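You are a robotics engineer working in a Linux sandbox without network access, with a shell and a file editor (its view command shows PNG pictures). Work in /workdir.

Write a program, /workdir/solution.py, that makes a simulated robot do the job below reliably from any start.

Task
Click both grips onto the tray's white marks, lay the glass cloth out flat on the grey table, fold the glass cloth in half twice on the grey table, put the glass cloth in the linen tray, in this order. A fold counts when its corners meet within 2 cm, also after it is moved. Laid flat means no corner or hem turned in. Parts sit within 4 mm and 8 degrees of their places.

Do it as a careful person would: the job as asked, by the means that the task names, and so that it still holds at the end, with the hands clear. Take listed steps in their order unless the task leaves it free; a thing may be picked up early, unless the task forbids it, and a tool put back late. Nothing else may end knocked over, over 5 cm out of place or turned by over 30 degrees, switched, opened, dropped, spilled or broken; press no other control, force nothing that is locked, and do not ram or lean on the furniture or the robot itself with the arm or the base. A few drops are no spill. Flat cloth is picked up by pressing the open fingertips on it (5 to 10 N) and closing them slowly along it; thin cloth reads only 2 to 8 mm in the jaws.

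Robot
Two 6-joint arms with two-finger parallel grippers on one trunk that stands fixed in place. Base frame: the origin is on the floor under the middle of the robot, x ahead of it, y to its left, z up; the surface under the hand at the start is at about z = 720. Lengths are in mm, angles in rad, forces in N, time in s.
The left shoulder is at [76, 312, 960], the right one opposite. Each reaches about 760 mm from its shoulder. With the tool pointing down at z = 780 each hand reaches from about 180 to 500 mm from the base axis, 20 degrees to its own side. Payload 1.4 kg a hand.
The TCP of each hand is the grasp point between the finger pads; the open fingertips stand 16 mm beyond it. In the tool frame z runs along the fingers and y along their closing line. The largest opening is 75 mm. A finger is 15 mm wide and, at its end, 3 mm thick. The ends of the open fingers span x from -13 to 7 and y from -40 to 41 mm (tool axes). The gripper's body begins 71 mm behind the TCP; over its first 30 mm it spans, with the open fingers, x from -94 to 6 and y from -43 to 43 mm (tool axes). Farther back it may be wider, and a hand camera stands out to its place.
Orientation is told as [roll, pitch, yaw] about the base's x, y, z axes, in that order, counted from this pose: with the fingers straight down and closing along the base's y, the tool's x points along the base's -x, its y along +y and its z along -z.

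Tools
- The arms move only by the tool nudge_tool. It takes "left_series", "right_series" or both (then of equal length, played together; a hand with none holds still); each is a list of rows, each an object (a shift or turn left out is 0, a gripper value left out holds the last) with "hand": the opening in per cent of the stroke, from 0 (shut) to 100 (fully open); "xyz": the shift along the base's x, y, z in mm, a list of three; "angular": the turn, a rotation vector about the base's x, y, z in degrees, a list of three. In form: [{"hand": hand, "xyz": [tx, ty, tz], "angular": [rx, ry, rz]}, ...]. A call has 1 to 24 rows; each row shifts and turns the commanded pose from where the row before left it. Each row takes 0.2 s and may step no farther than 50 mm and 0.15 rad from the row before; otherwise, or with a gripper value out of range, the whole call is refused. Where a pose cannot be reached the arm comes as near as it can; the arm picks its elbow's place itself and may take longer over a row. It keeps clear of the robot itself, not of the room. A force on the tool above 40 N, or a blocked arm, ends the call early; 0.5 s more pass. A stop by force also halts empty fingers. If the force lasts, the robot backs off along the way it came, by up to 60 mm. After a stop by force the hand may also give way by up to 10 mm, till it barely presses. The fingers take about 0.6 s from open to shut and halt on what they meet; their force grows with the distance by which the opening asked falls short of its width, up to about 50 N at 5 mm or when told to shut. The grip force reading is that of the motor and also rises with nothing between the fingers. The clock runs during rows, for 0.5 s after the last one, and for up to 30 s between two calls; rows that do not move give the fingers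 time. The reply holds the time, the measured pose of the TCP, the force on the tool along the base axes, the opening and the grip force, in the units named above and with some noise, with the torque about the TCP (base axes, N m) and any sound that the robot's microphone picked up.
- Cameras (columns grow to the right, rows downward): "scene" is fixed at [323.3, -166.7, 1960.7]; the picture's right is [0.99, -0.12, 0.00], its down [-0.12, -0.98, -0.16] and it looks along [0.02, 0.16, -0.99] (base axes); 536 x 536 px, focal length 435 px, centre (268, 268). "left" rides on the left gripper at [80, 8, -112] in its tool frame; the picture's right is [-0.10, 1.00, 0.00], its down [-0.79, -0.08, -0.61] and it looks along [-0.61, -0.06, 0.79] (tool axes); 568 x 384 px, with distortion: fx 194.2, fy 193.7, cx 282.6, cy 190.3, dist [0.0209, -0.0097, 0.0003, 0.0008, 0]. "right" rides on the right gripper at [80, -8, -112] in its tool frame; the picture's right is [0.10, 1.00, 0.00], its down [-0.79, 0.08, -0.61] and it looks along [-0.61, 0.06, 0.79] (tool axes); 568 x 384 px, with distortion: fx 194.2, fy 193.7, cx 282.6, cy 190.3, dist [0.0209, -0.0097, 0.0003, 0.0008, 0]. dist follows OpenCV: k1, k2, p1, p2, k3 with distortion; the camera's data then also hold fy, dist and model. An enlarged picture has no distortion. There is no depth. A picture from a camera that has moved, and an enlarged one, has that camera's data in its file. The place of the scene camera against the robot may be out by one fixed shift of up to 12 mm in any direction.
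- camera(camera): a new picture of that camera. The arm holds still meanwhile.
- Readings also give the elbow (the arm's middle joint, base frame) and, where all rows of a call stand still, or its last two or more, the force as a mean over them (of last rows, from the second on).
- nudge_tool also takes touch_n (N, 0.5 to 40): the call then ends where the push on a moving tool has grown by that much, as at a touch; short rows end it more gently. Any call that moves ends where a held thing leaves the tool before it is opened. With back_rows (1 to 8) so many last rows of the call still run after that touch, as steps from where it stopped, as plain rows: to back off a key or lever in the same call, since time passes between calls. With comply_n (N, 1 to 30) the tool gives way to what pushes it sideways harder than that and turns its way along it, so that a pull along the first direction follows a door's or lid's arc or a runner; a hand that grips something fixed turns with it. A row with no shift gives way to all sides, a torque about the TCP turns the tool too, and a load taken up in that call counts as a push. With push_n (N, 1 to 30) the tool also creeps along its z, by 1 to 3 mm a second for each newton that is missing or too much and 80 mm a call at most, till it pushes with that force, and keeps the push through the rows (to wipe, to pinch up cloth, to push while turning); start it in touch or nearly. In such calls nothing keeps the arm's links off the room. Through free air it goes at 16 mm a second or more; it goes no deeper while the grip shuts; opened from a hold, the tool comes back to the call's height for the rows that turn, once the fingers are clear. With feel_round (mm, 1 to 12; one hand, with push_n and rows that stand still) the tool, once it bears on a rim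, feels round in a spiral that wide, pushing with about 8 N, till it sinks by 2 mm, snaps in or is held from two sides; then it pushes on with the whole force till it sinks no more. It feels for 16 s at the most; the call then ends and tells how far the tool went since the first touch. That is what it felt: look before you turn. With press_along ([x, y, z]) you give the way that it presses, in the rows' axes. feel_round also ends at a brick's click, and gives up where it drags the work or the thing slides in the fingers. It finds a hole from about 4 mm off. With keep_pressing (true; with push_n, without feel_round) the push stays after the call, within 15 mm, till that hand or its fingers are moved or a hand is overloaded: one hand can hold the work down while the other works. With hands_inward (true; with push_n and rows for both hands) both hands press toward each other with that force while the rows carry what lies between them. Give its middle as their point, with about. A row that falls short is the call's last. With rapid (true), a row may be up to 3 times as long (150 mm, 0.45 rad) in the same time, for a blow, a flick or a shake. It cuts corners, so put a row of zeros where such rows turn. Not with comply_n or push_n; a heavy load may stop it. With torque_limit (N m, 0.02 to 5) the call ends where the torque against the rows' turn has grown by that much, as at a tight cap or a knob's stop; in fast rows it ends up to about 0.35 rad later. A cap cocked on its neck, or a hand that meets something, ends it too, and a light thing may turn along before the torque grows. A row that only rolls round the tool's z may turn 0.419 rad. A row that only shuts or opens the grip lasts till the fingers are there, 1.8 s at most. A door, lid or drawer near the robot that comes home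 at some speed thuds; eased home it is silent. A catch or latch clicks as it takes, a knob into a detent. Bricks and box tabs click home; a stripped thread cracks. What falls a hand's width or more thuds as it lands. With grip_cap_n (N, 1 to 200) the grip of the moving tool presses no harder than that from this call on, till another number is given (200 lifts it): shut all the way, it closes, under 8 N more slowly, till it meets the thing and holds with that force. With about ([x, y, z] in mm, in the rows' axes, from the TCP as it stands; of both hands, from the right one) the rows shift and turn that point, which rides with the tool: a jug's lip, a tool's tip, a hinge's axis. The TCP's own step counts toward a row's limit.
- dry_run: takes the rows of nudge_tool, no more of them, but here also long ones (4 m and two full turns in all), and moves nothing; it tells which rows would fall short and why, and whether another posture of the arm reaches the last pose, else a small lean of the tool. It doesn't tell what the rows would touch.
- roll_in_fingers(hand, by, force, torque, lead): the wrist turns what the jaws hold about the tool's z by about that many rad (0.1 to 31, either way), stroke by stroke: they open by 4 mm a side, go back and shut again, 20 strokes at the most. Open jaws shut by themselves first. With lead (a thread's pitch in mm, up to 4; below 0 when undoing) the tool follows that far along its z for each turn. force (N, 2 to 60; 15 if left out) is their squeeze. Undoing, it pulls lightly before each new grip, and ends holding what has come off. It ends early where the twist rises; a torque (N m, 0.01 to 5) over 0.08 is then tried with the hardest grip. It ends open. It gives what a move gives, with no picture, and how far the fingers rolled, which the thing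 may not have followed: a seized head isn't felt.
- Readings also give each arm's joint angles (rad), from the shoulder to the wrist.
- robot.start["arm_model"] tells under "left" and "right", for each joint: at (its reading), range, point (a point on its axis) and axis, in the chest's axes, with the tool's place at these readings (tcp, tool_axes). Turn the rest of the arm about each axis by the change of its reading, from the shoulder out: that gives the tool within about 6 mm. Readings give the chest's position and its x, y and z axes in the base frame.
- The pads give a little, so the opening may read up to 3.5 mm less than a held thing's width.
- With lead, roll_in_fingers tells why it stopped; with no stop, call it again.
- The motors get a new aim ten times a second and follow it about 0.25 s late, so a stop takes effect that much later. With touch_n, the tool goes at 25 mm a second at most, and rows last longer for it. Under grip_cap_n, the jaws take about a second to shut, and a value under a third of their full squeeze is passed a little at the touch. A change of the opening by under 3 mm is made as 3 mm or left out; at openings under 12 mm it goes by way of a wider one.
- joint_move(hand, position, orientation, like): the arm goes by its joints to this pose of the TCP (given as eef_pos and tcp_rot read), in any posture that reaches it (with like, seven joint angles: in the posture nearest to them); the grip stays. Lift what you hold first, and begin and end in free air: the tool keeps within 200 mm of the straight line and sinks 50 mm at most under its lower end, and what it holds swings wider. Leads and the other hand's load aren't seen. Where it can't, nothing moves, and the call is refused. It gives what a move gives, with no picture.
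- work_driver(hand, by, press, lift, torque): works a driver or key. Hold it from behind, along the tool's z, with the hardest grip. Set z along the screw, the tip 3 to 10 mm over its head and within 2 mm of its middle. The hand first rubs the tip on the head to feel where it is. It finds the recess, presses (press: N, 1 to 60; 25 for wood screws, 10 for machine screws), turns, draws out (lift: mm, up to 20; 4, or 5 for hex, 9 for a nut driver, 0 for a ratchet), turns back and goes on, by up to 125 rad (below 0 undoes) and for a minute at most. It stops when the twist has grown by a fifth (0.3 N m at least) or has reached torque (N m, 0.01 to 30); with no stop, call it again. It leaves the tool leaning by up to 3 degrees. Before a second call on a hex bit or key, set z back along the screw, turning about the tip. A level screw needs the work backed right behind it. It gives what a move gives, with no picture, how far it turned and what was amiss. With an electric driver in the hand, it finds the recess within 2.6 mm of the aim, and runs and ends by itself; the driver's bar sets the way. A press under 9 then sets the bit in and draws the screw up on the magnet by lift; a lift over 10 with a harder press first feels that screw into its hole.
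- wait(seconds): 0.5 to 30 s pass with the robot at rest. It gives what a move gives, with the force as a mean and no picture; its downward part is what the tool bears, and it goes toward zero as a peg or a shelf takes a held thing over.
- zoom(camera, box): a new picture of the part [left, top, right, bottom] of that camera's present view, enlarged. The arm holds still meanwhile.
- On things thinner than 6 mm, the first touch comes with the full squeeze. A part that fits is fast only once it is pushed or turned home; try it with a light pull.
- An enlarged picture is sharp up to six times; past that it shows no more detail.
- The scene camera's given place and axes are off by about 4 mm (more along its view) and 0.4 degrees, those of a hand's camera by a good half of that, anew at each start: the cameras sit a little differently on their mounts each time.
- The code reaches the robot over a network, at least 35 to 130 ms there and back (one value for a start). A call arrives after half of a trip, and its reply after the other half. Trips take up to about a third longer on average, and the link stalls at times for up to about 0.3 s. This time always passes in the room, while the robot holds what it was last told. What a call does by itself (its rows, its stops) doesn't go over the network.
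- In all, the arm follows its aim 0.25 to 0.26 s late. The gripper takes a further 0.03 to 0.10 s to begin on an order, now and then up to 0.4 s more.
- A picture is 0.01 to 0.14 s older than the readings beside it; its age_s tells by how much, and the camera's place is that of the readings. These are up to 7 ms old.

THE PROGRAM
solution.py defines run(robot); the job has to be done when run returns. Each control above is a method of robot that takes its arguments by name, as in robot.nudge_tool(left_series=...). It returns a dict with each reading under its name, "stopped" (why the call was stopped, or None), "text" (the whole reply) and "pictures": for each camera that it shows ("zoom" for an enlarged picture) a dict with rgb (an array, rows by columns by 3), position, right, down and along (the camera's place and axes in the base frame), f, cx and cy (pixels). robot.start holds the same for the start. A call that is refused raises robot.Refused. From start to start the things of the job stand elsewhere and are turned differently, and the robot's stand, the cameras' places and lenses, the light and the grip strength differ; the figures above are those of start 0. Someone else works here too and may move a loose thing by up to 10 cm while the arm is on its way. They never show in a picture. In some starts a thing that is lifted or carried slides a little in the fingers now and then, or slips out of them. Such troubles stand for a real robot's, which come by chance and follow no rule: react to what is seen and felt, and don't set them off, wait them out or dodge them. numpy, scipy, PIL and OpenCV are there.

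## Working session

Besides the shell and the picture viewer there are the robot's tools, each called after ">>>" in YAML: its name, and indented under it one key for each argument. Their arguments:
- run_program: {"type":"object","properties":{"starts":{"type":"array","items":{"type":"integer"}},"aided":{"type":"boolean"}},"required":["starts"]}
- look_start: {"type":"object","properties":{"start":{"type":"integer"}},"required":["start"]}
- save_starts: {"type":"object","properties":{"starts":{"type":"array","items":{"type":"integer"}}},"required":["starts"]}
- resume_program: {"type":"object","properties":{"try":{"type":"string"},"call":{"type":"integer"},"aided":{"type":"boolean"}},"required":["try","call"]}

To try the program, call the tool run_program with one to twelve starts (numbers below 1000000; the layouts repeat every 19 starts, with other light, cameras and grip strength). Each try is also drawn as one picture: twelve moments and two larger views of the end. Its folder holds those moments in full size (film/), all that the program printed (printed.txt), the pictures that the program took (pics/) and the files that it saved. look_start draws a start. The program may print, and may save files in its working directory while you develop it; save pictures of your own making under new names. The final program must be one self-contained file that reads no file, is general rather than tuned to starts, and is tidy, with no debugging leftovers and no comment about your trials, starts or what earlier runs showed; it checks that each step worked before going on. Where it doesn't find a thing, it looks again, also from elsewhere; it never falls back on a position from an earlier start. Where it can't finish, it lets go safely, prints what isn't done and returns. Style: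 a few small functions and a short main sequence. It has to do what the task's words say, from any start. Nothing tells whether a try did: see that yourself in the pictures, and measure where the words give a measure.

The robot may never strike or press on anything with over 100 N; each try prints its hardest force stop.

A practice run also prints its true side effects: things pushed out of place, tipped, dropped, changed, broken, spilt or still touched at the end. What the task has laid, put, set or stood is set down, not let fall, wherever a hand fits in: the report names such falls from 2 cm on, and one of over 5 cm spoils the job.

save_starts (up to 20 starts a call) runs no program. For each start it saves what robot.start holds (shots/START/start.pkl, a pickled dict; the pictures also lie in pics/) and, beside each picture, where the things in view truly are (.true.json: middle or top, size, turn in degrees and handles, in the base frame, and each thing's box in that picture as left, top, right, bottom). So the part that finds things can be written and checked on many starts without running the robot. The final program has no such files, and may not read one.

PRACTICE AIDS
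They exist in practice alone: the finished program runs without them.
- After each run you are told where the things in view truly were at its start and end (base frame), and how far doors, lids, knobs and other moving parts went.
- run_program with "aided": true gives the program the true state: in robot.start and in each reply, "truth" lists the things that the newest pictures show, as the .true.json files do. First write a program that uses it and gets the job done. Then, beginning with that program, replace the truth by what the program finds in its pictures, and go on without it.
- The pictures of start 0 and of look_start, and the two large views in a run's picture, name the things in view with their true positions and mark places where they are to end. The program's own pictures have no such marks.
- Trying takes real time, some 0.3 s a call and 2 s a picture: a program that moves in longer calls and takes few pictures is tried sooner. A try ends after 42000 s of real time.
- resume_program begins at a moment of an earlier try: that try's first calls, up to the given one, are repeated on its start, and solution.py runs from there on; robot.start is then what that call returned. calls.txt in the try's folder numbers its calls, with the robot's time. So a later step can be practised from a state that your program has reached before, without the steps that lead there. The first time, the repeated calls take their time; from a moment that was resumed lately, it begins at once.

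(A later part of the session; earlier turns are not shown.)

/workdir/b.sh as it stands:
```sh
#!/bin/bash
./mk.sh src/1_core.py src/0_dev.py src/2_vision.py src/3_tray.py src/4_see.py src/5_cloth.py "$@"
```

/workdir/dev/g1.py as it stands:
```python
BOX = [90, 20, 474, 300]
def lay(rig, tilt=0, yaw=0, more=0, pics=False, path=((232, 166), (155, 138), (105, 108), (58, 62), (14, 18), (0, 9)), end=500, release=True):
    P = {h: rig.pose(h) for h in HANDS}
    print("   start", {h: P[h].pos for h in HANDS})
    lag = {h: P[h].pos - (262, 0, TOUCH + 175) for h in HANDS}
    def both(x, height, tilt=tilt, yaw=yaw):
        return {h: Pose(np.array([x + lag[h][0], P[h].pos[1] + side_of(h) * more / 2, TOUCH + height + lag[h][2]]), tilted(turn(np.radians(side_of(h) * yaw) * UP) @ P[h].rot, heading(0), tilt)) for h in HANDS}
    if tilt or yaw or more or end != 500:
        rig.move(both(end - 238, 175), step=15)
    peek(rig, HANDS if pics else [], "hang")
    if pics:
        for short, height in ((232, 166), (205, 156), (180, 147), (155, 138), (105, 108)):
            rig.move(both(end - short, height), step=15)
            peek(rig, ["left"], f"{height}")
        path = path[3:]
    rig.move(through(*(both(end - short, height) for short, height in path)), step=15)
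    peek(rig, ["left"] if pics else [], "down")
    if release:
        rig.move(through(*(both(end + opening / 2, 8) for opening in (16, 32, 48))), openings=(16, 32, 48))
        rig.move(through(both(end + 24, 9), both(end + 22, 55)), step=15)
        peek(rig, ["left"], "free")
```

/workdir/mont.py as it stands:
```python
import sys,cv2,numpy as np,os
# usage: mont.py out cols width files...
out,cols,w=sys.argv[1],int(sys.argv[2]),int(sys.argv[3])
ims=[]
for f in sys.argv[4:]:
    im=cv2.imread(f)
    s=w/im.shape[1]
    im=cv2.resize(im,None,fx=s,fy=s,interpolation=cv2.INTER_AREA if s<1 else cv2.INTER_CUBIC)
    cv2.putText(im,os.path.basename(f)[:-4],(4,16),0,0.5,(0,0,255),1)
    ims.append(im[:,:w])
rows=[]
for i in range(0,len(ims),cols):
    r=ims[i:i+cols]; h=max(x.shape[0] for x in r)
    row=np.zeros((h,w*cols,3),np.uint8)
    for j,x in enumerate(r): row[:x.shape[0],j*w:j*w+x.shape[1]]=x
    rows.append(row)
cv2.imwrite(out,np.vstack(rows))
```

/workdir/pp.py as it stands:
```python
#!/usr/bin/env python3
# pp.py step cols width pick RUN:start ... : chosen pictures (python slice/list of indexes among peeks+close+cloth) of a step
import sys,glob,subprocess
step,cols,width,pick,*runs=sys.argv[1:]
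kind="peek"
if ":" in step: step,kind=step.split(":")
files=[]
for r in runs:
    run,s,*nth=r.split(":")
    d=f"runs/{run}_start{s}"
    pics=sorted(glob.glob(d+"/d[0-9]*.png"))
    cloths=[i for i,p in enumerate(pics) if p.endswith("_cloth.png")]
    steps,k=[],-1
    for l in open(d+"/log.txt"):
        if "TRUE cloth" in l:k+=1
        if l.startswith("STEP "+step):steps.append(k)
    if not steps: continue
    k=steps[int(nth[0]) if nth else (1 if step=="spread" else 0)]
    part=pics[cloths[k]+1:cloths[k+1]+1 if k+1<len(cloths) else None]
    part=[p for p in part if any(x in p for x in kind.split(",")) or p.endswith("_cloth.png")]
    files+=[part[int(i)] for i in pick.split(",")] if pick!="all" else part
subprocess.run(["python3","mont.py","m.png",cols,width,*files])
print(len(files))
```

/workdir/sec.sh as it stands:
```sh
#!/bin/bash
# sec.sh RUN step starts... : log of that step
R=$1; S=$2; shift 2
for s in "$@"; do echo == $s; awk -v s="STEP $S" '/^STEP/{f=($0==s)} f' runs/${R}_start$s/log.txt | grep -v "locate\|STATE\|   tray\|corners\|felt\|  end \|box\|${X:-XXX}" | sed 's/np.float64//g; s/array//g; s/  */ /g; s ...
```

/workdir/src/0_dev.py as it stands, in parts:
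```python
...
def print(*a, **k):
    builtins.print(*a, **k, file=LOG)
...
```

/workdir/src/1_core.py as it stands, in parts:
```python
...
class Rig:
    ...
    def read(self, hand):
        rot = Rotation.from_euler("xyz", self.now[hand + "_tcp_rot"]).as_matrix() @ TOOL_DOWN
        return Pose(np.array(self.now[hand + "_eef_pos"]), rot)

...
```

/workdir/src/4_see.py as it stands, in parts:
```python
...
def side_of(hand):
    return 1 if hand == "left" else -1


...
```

>>> resume_program:
  try: "158_start71"
  call: 219
  aided: true

```text
start 71: the program ran to its end; ended at 226 s after 26 calls; force stops 0; side effects: none; picture: runs/159_start71/film.png
truly, at the start (base frame, mm): linen tray middle [449.0, 234.0, 740.0], turned -84.0 degrees; tray grip middle [398.0, 249.0, 736.0], turned -84.0 degrees; tray grip middle [501.0, 220.0, 736.0], turned -84.0 degrees; glass cloth middle [489.0, -268.0, 738.0], its own corners [[434.0, -154.0, 721.0], [576.0, -178.0, 721.0], [482.0, -300.0, 743.0], [325.0, -360.0, 722.0]], 30% lying open; grey table top [597.0, -61.0, 720.0], turned -90.0 degrees; linen tray top [449.0, 234.0, 725.0], turned 6.0 degrees
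truly, at the end (base frame, mm): linen tray middle [613.0, 287.0, 740.0], turned -92.0 degrees; tray grip middle [563.0, 308.0, 736.0], turned -92.0 degrees; tray grip middle [662.0, 266.0, 736.0], turned -92.0 degrees; glass cloth middle [420.0, -133.0, 722.0], its own corners [[346.0, 117.0, 721.0], [369.0, 97.0, 721.0], [342.0, -380.0, 721.0], [335.0, -375.0, 724.0]], 51% lying open; grey table top [597.0, -61.0, 720.0], turned -90.0 degrees; linen tray top [613.0, 287.0, 725.0], turned -2.0 degrees
```

```bash
cd /workdir; cat runs/159_start71/log.txt | grep -v STATE | cut -c1-200; python3 mont.py m.png 3 600 runs/159_start71/d*peek.png
```

```text
RESUMED 158_start71
   start {'left': array([262.9,  90.5, 915.1]), 'right': array([ 261.9, -371.6,  909.3])}
   peek hang [[263, 90, 915], [262, -372, 909]] c0 [254 116 747] 0-3 [  0 483  14] 1-2 [ 17 486  15] 0-1 [-23   5  -4] 3-2 [-6  8 -3]
   peek 166 [[268, 90, 907]] c0 [256 116 739] 0-3 [  2 484  14] 1-2 [ 18 486  16] 0-1 [-22   6  -4] 3-2 [-6  8 -2]
   peek 156 [[295, 93, 895]] c0 [268 118 728] 0-3 [  3 484   7] 1-2 [ 28 482   9] 0-1 [-31   7  -2] 3-2 [-6  5  0]
   peek 147 [[320, 93, 886]] c0 [292 116 721] 0-3 [ 41 488   0] 1-2 [ 59 480   0] 0-1 [-34  12   0] 3-2 [-16   4   0]
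   peek 138 [[345, 92, 877]] c0 [288 117 721] 0-3 [ 22 488   0] 1-2 [ 48 480   0] 0-1 [-39  13   0] 3-2 [-13   5   0]
   peek 108 [[395, 93, 848]] c0 [301 115 724] 0-3 [ 19 487   2] 1-2 [ 40 474   0] 0-1 [-32  18   3] 3-2 [-11   5   1]
   peek down [[501, 92, 752]] c0 [347 118 721] 0-3 [ 12 493  -3] 1-2 [ 27 477   0] 0-1 [-22  21   0] 3-2 [-7  5  3]
   peek free [[522, 93, 792]] c0 [346 117 721] 0-3 [ 11 492  -3] 1-2 [ 27 477   0] 0-1 [-23  20   0] 3-2 [-7  5  3]
```

View /workdir/m.png

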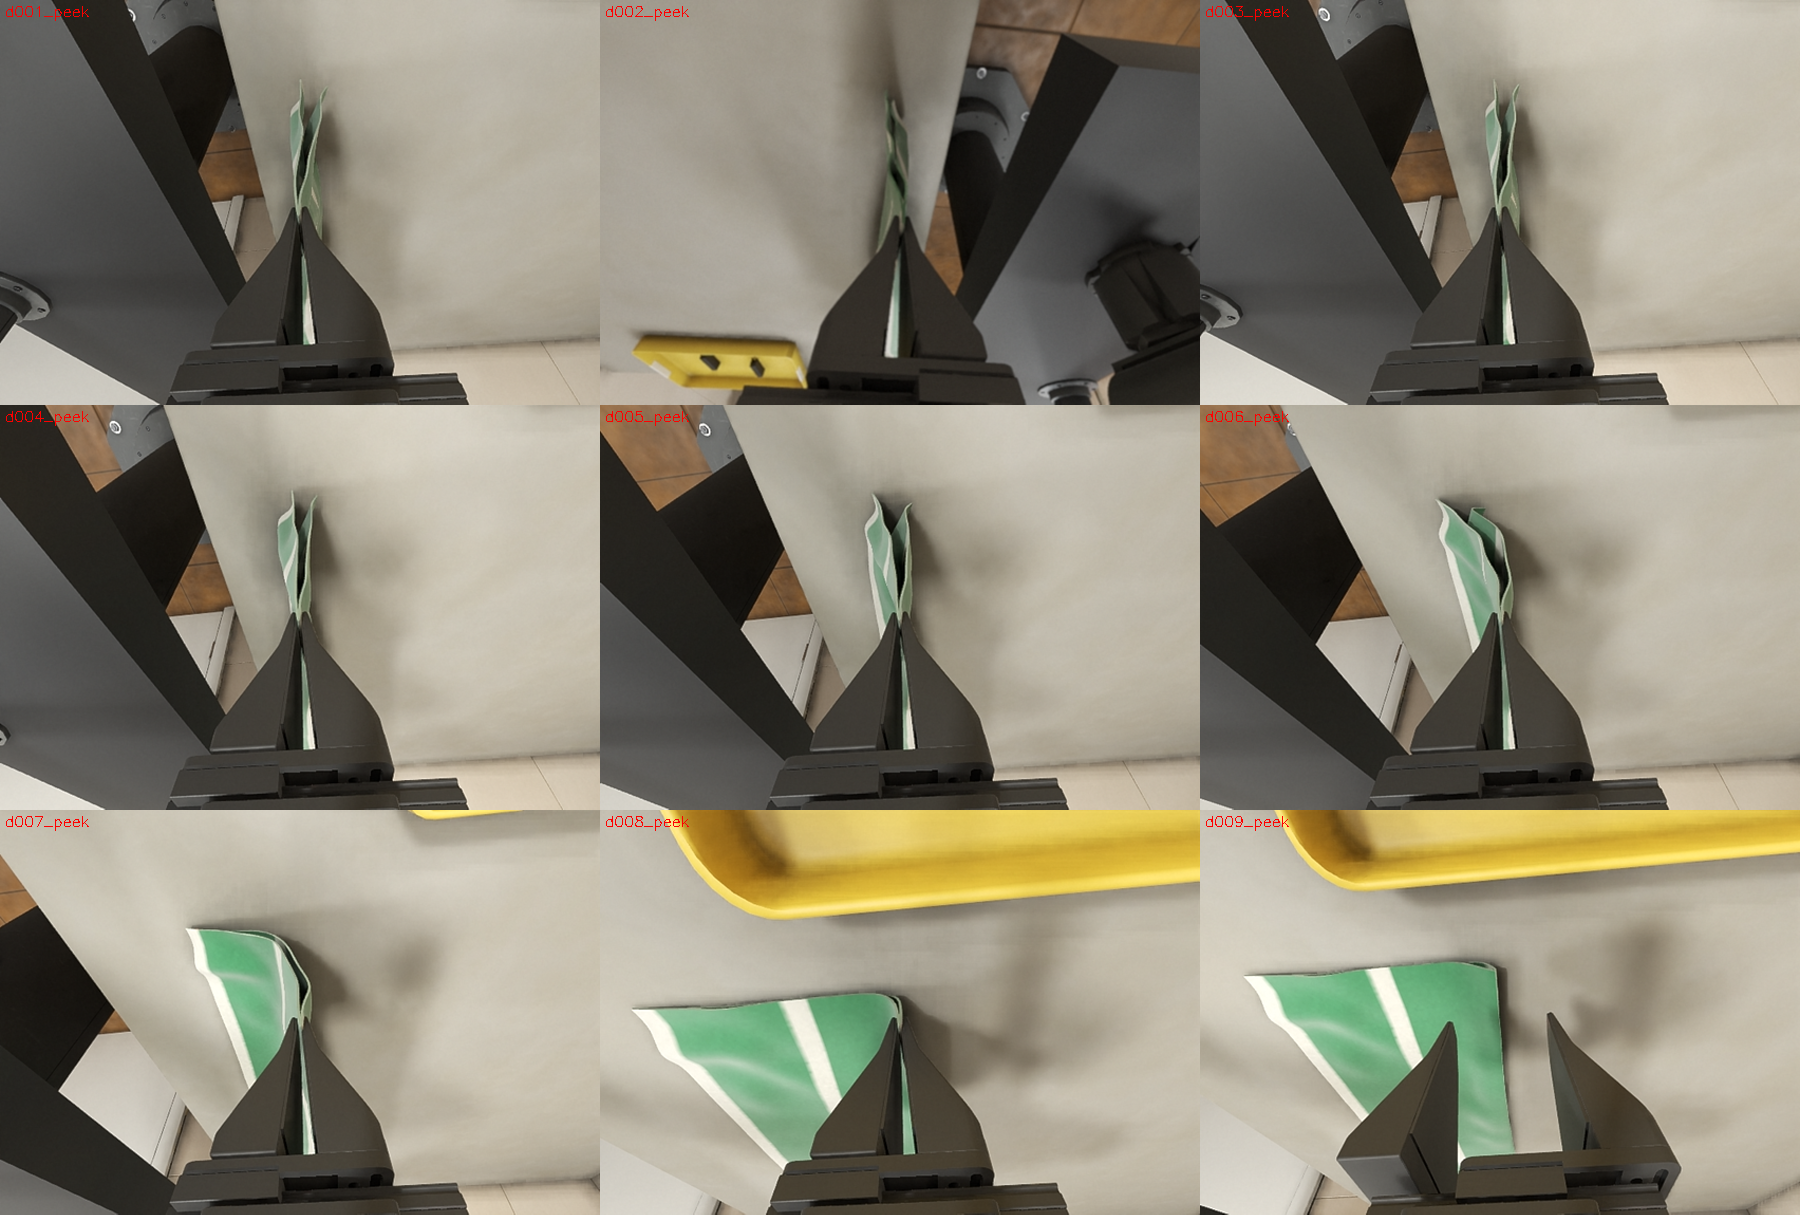

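```bash
cd /workdir && python3 - <<'E'
s=open('dev/g1.py').read()
s=s.replace("end=500, release=True):","end=500, release=True, dip=0, lead=0):")
s=s.replace("TOUCH + height + lag[h][2]])","TOUCH + height + lag[h][2] - side_of(h) * dip / 2 * (height > 100)])")
s=s.replace("if tilt or yaw or more or end != 500:","if tilt or yaw or more or dip or end != 500:")
open('dev/g1.py','w').write(s)
E
cat > r1.sh <<'E'
#!/bin/bash
./x5.py g1 "lambda rig: lay(rig, $1)" 158_start71:219 158_start73:232 157_start67:315 157_start61:309 >/dev/null
E
chmod +x r1.sh; ./r1.sh "yaw=25"
```

```text
(no output)
```

>>> resume_program:
  try: "158_start71"
  call: 219
  aided: true

```text
start 71: the program ran to its end; ended at 224 s after 11 calls; force stops 0; side effects: none; picture: runs/160_start71/film.png
truly, at the start (base frame, mm): linen tray middle [449.0, 234.0, 740.0], turned -84.0 degrees; tray grip middle [398.0, 249.0, 736.0], turned -84.0 degrees; tray grip middle [501.0, 220.0, 736.0], turned -84.0 degrees; glass cloth middle [489.0, -268.0, 738.0], its own corners [[434.0, -154.0, 721.0], [576.0, -178.0, 721.0], [482.0, -300.0, 743.0], [325.0, -360.0, 722.0]], 30% lying open; grey table top [597.0, -61.0, 720.0], turned -90.0 degrees; linen tray top [449.0, 234.0, 725.0], turned 6.0 degrees
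truly, at the end (base frame, mm): linen tray middle [613.0, 287.0, 740.0], turned -92.0 degrees; tray grip middle [563.0, 308.0, 736.0], turned -92.0 degrees; tray grip middle [662.0, 266.0, 736.0], turned -92.0 degrees; glass cloth middle [425.0, -132.0, 723.0], its own corners [[350.0, 117.0, 723.0], [362.0, 115.0, 721.0], [345.0, -377.0, 721.0], [342.0, -373.0, 723.0]], 50% lying open; grey table top [597.0, -61.0, 720.0], turned -90.0 degrees; linen tray top [613.0, 287.0, 725.0], turned -2.0 degrees
```

```bash
cd /workdir && ./r1.sh "dip=20"
```

```text
(no output)
```

>>> resume_program:
  try: "158_start71"
  call: 219
  aided: true

```text
start 71: the program ran to its end; ended at 223 s after 11 calls; force stops 0; side effects: none; picture: runs/161_start71/film.png
truly, at the start (base frame, mm): linen tray middle [449.0, 234.0, 740.0], turned -84.0 degrees; tray grip middle [398.0, 249.0, 736.0], turned -84.0 degrees; tray grip middle [501.0, 220.0, 736.0], turned -84.0 degrees; glass cloth middle [489.0, -268.0, 738.0], its own corners [[434.0, -154.0, 721.0], [576.0, -178.0, 721.0], [482.0, -300.0, 743.0], [325.0, -360.0, 722.0]], 30% lying open; grey table top [597.0, -61.0, 720.0], turned -90.0 degrees; linen tray top [449.0, 234.0, 725.0], turned 6.0 degrees
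truly, at the end (base frame, mm): linen tray middle [613.0, 287.0, 740.0], turned -92.0 degrees; tray grip middle [563.0, 308.0, 736.0], turned -92.0 degrees; tray grip middle [662.0, 266.0, 736.0], turned -92.0 degrees; glass cloth middle [418.0, -132.0, 722.0], its own corners [[344.0, 117.0, 724.0], [355.0, 116.0, 721.0], [339.0, -380.0, 721.0], [333.0, -374.0, 724.0]], 50% lying open; grey table top [597.0, -61.0, 720.0], turned -90.0 degrees; linen tray top [613.0, 287.0, 725.0], turned -2.0 degrees
```

```bash
cd /workdir && ./r1.sh "tilt=35, end=470"
```

```text
(no output)
```

>>> resume_program:
  try: "158_start71"
  call: 219
  aided: true

```text
start 71: the program ran to its end; ended at 218 s after 5 calls; force stops 0; side effects: glass cloth is still touched; picture: runs/162_start71/film.png
truly, at the start (base frame, mm): linen tray middle [449.0, 234.0, 740.0], turned -84.0 degrees; tray grip middle [398.0, 249.0, 736.0], turned -84.0 degrees; tray grip middle [501.0, 220.0, 736.0], turned -84.0 degrees; glass cloth middle [489.0, -268.0, 738.0], its own corners [[434.0, -154.0, 721.0], [576.0, -178.0, 721.0], [482.0, -300.0, 743.0], [325.0, -360.0, 722.0]], 30% lying open; grey table top [597.0, -61.0, 720.0], turned -90.0 degrees; linen tray top [449.0, 234.0, 725.0], turned 6.0 degrees
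truly, at the end (base frame, mm): linen tray middle [613.0, 287.0, 740.0], turned -92.0 degrees; tray grip middle [563.0, 308.0, 736.0], turned -92.0 degrees; tray grip middle [662.0, 266.0, 736.0], turned -92.0 degrees; glass cloth middle [310.0, -134.0, 768.0], its own corners [[247.0, 113.0, 724.0], [274.0, 105.0, 721.0], [261.0, -382.0, 721.0], [254.0, -378.0, 721.0]], 32% lying open; grey table top [597.0, -61.0, 720.0], turned -90.0 degrees; linen tray top [613.0, 287.0, 725.0], turned -2.0 degrees
FAILED Trouble('a place is out of reach')
```

```bash
cd /workdir; cat runs/16[012]_start71/log.txt | grep -v "STATE\|start {" | cut -c1-200
```

```text
RESUMED 158_start71
   peek hang [] c0 [248 117 746] 0-3 [  7 485  12] 1-2 [ 24 491  15] 0-1 [-31   1  -4] 3-2 [-14   7  -1]
   peek down [] c0 [350 117 723] 0-3 [  5 491   0] 1-2 [ 15 493   0] 0-1 [-12   2   2] 3-2 [-2  4  2]
   peek free [[520, 94, 791]] c0 [350 117 723] 0-3 [  8 490   0] 1-2 [ 17 492   0] 0-1 [-12   2   2] 3-2 [-3  4  2]
RESUMED 158_start71
   peek hang [] c0 [256 113 737] 0-3 [  8 484  -5] 1-2 [ 21 488  -4] 0-1 [-21   6  -4] 3-2 [-8 10 -3]
   peek down [] c0 [345 117 724] 0-3 [ 12 491   0] 1-2 [ 15 496   0] 0-1 [-10   1   3] 3-2 [-7  6  3]
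   peek free [[520, 92, 791]] c0 [344 117 724] 0-3 [ 11 491   0] 1-2 [ 16 496   0] 0-1 [-11   1   3] 3-2 [-6  6  3]
RESUMED 158_start71
   peek hang [] c0 [196 116 755] 0-3 [ -7 487   6] 1-2 [ 21 486   7] 0-1 [-38   7   5] 3-2 [-10   6   6]
   note: 218.4 ['left hand out of reach, approached as far as the arm can: row 10 (row 10: joint 4 at its end (1 is at the shoulder); short by 8.0 mm and 0.0 rad)']
~~^^^^^^^^^^^^^^^^^^^^^^^^^^^^^^^^^^^^^^^^^^^^^^^^^^^^^^^^^^^^^^^^^^^^^^^^^^
  File "solution.py", line 223, in move
    self.steer({h: [self.command(h, pose, load) for pose in path] for h, path in paths.items()}, step, **options)
    ~~~~~~~~~~^^^^^^^^^^^^^^^^^^^^^^^^^^^^^^^^^^^^^^^^^^^^^^^^^^^^^^^^^^^^^^^^^^^^^^^^^^^^^^^^^^^^^^^^^^^^^^^^^^^
  File "solution.py", line 218, in steer
    self.play(rows, **options)
    ~~~~~~~~~^^^^^^^^^^^^^^^^^
  File "solution.py", line 206, in play
    raise Trouble(self.now["stopped"] or "a place is out of reach")
<run_path>.Trouble: a place is out of reach
```

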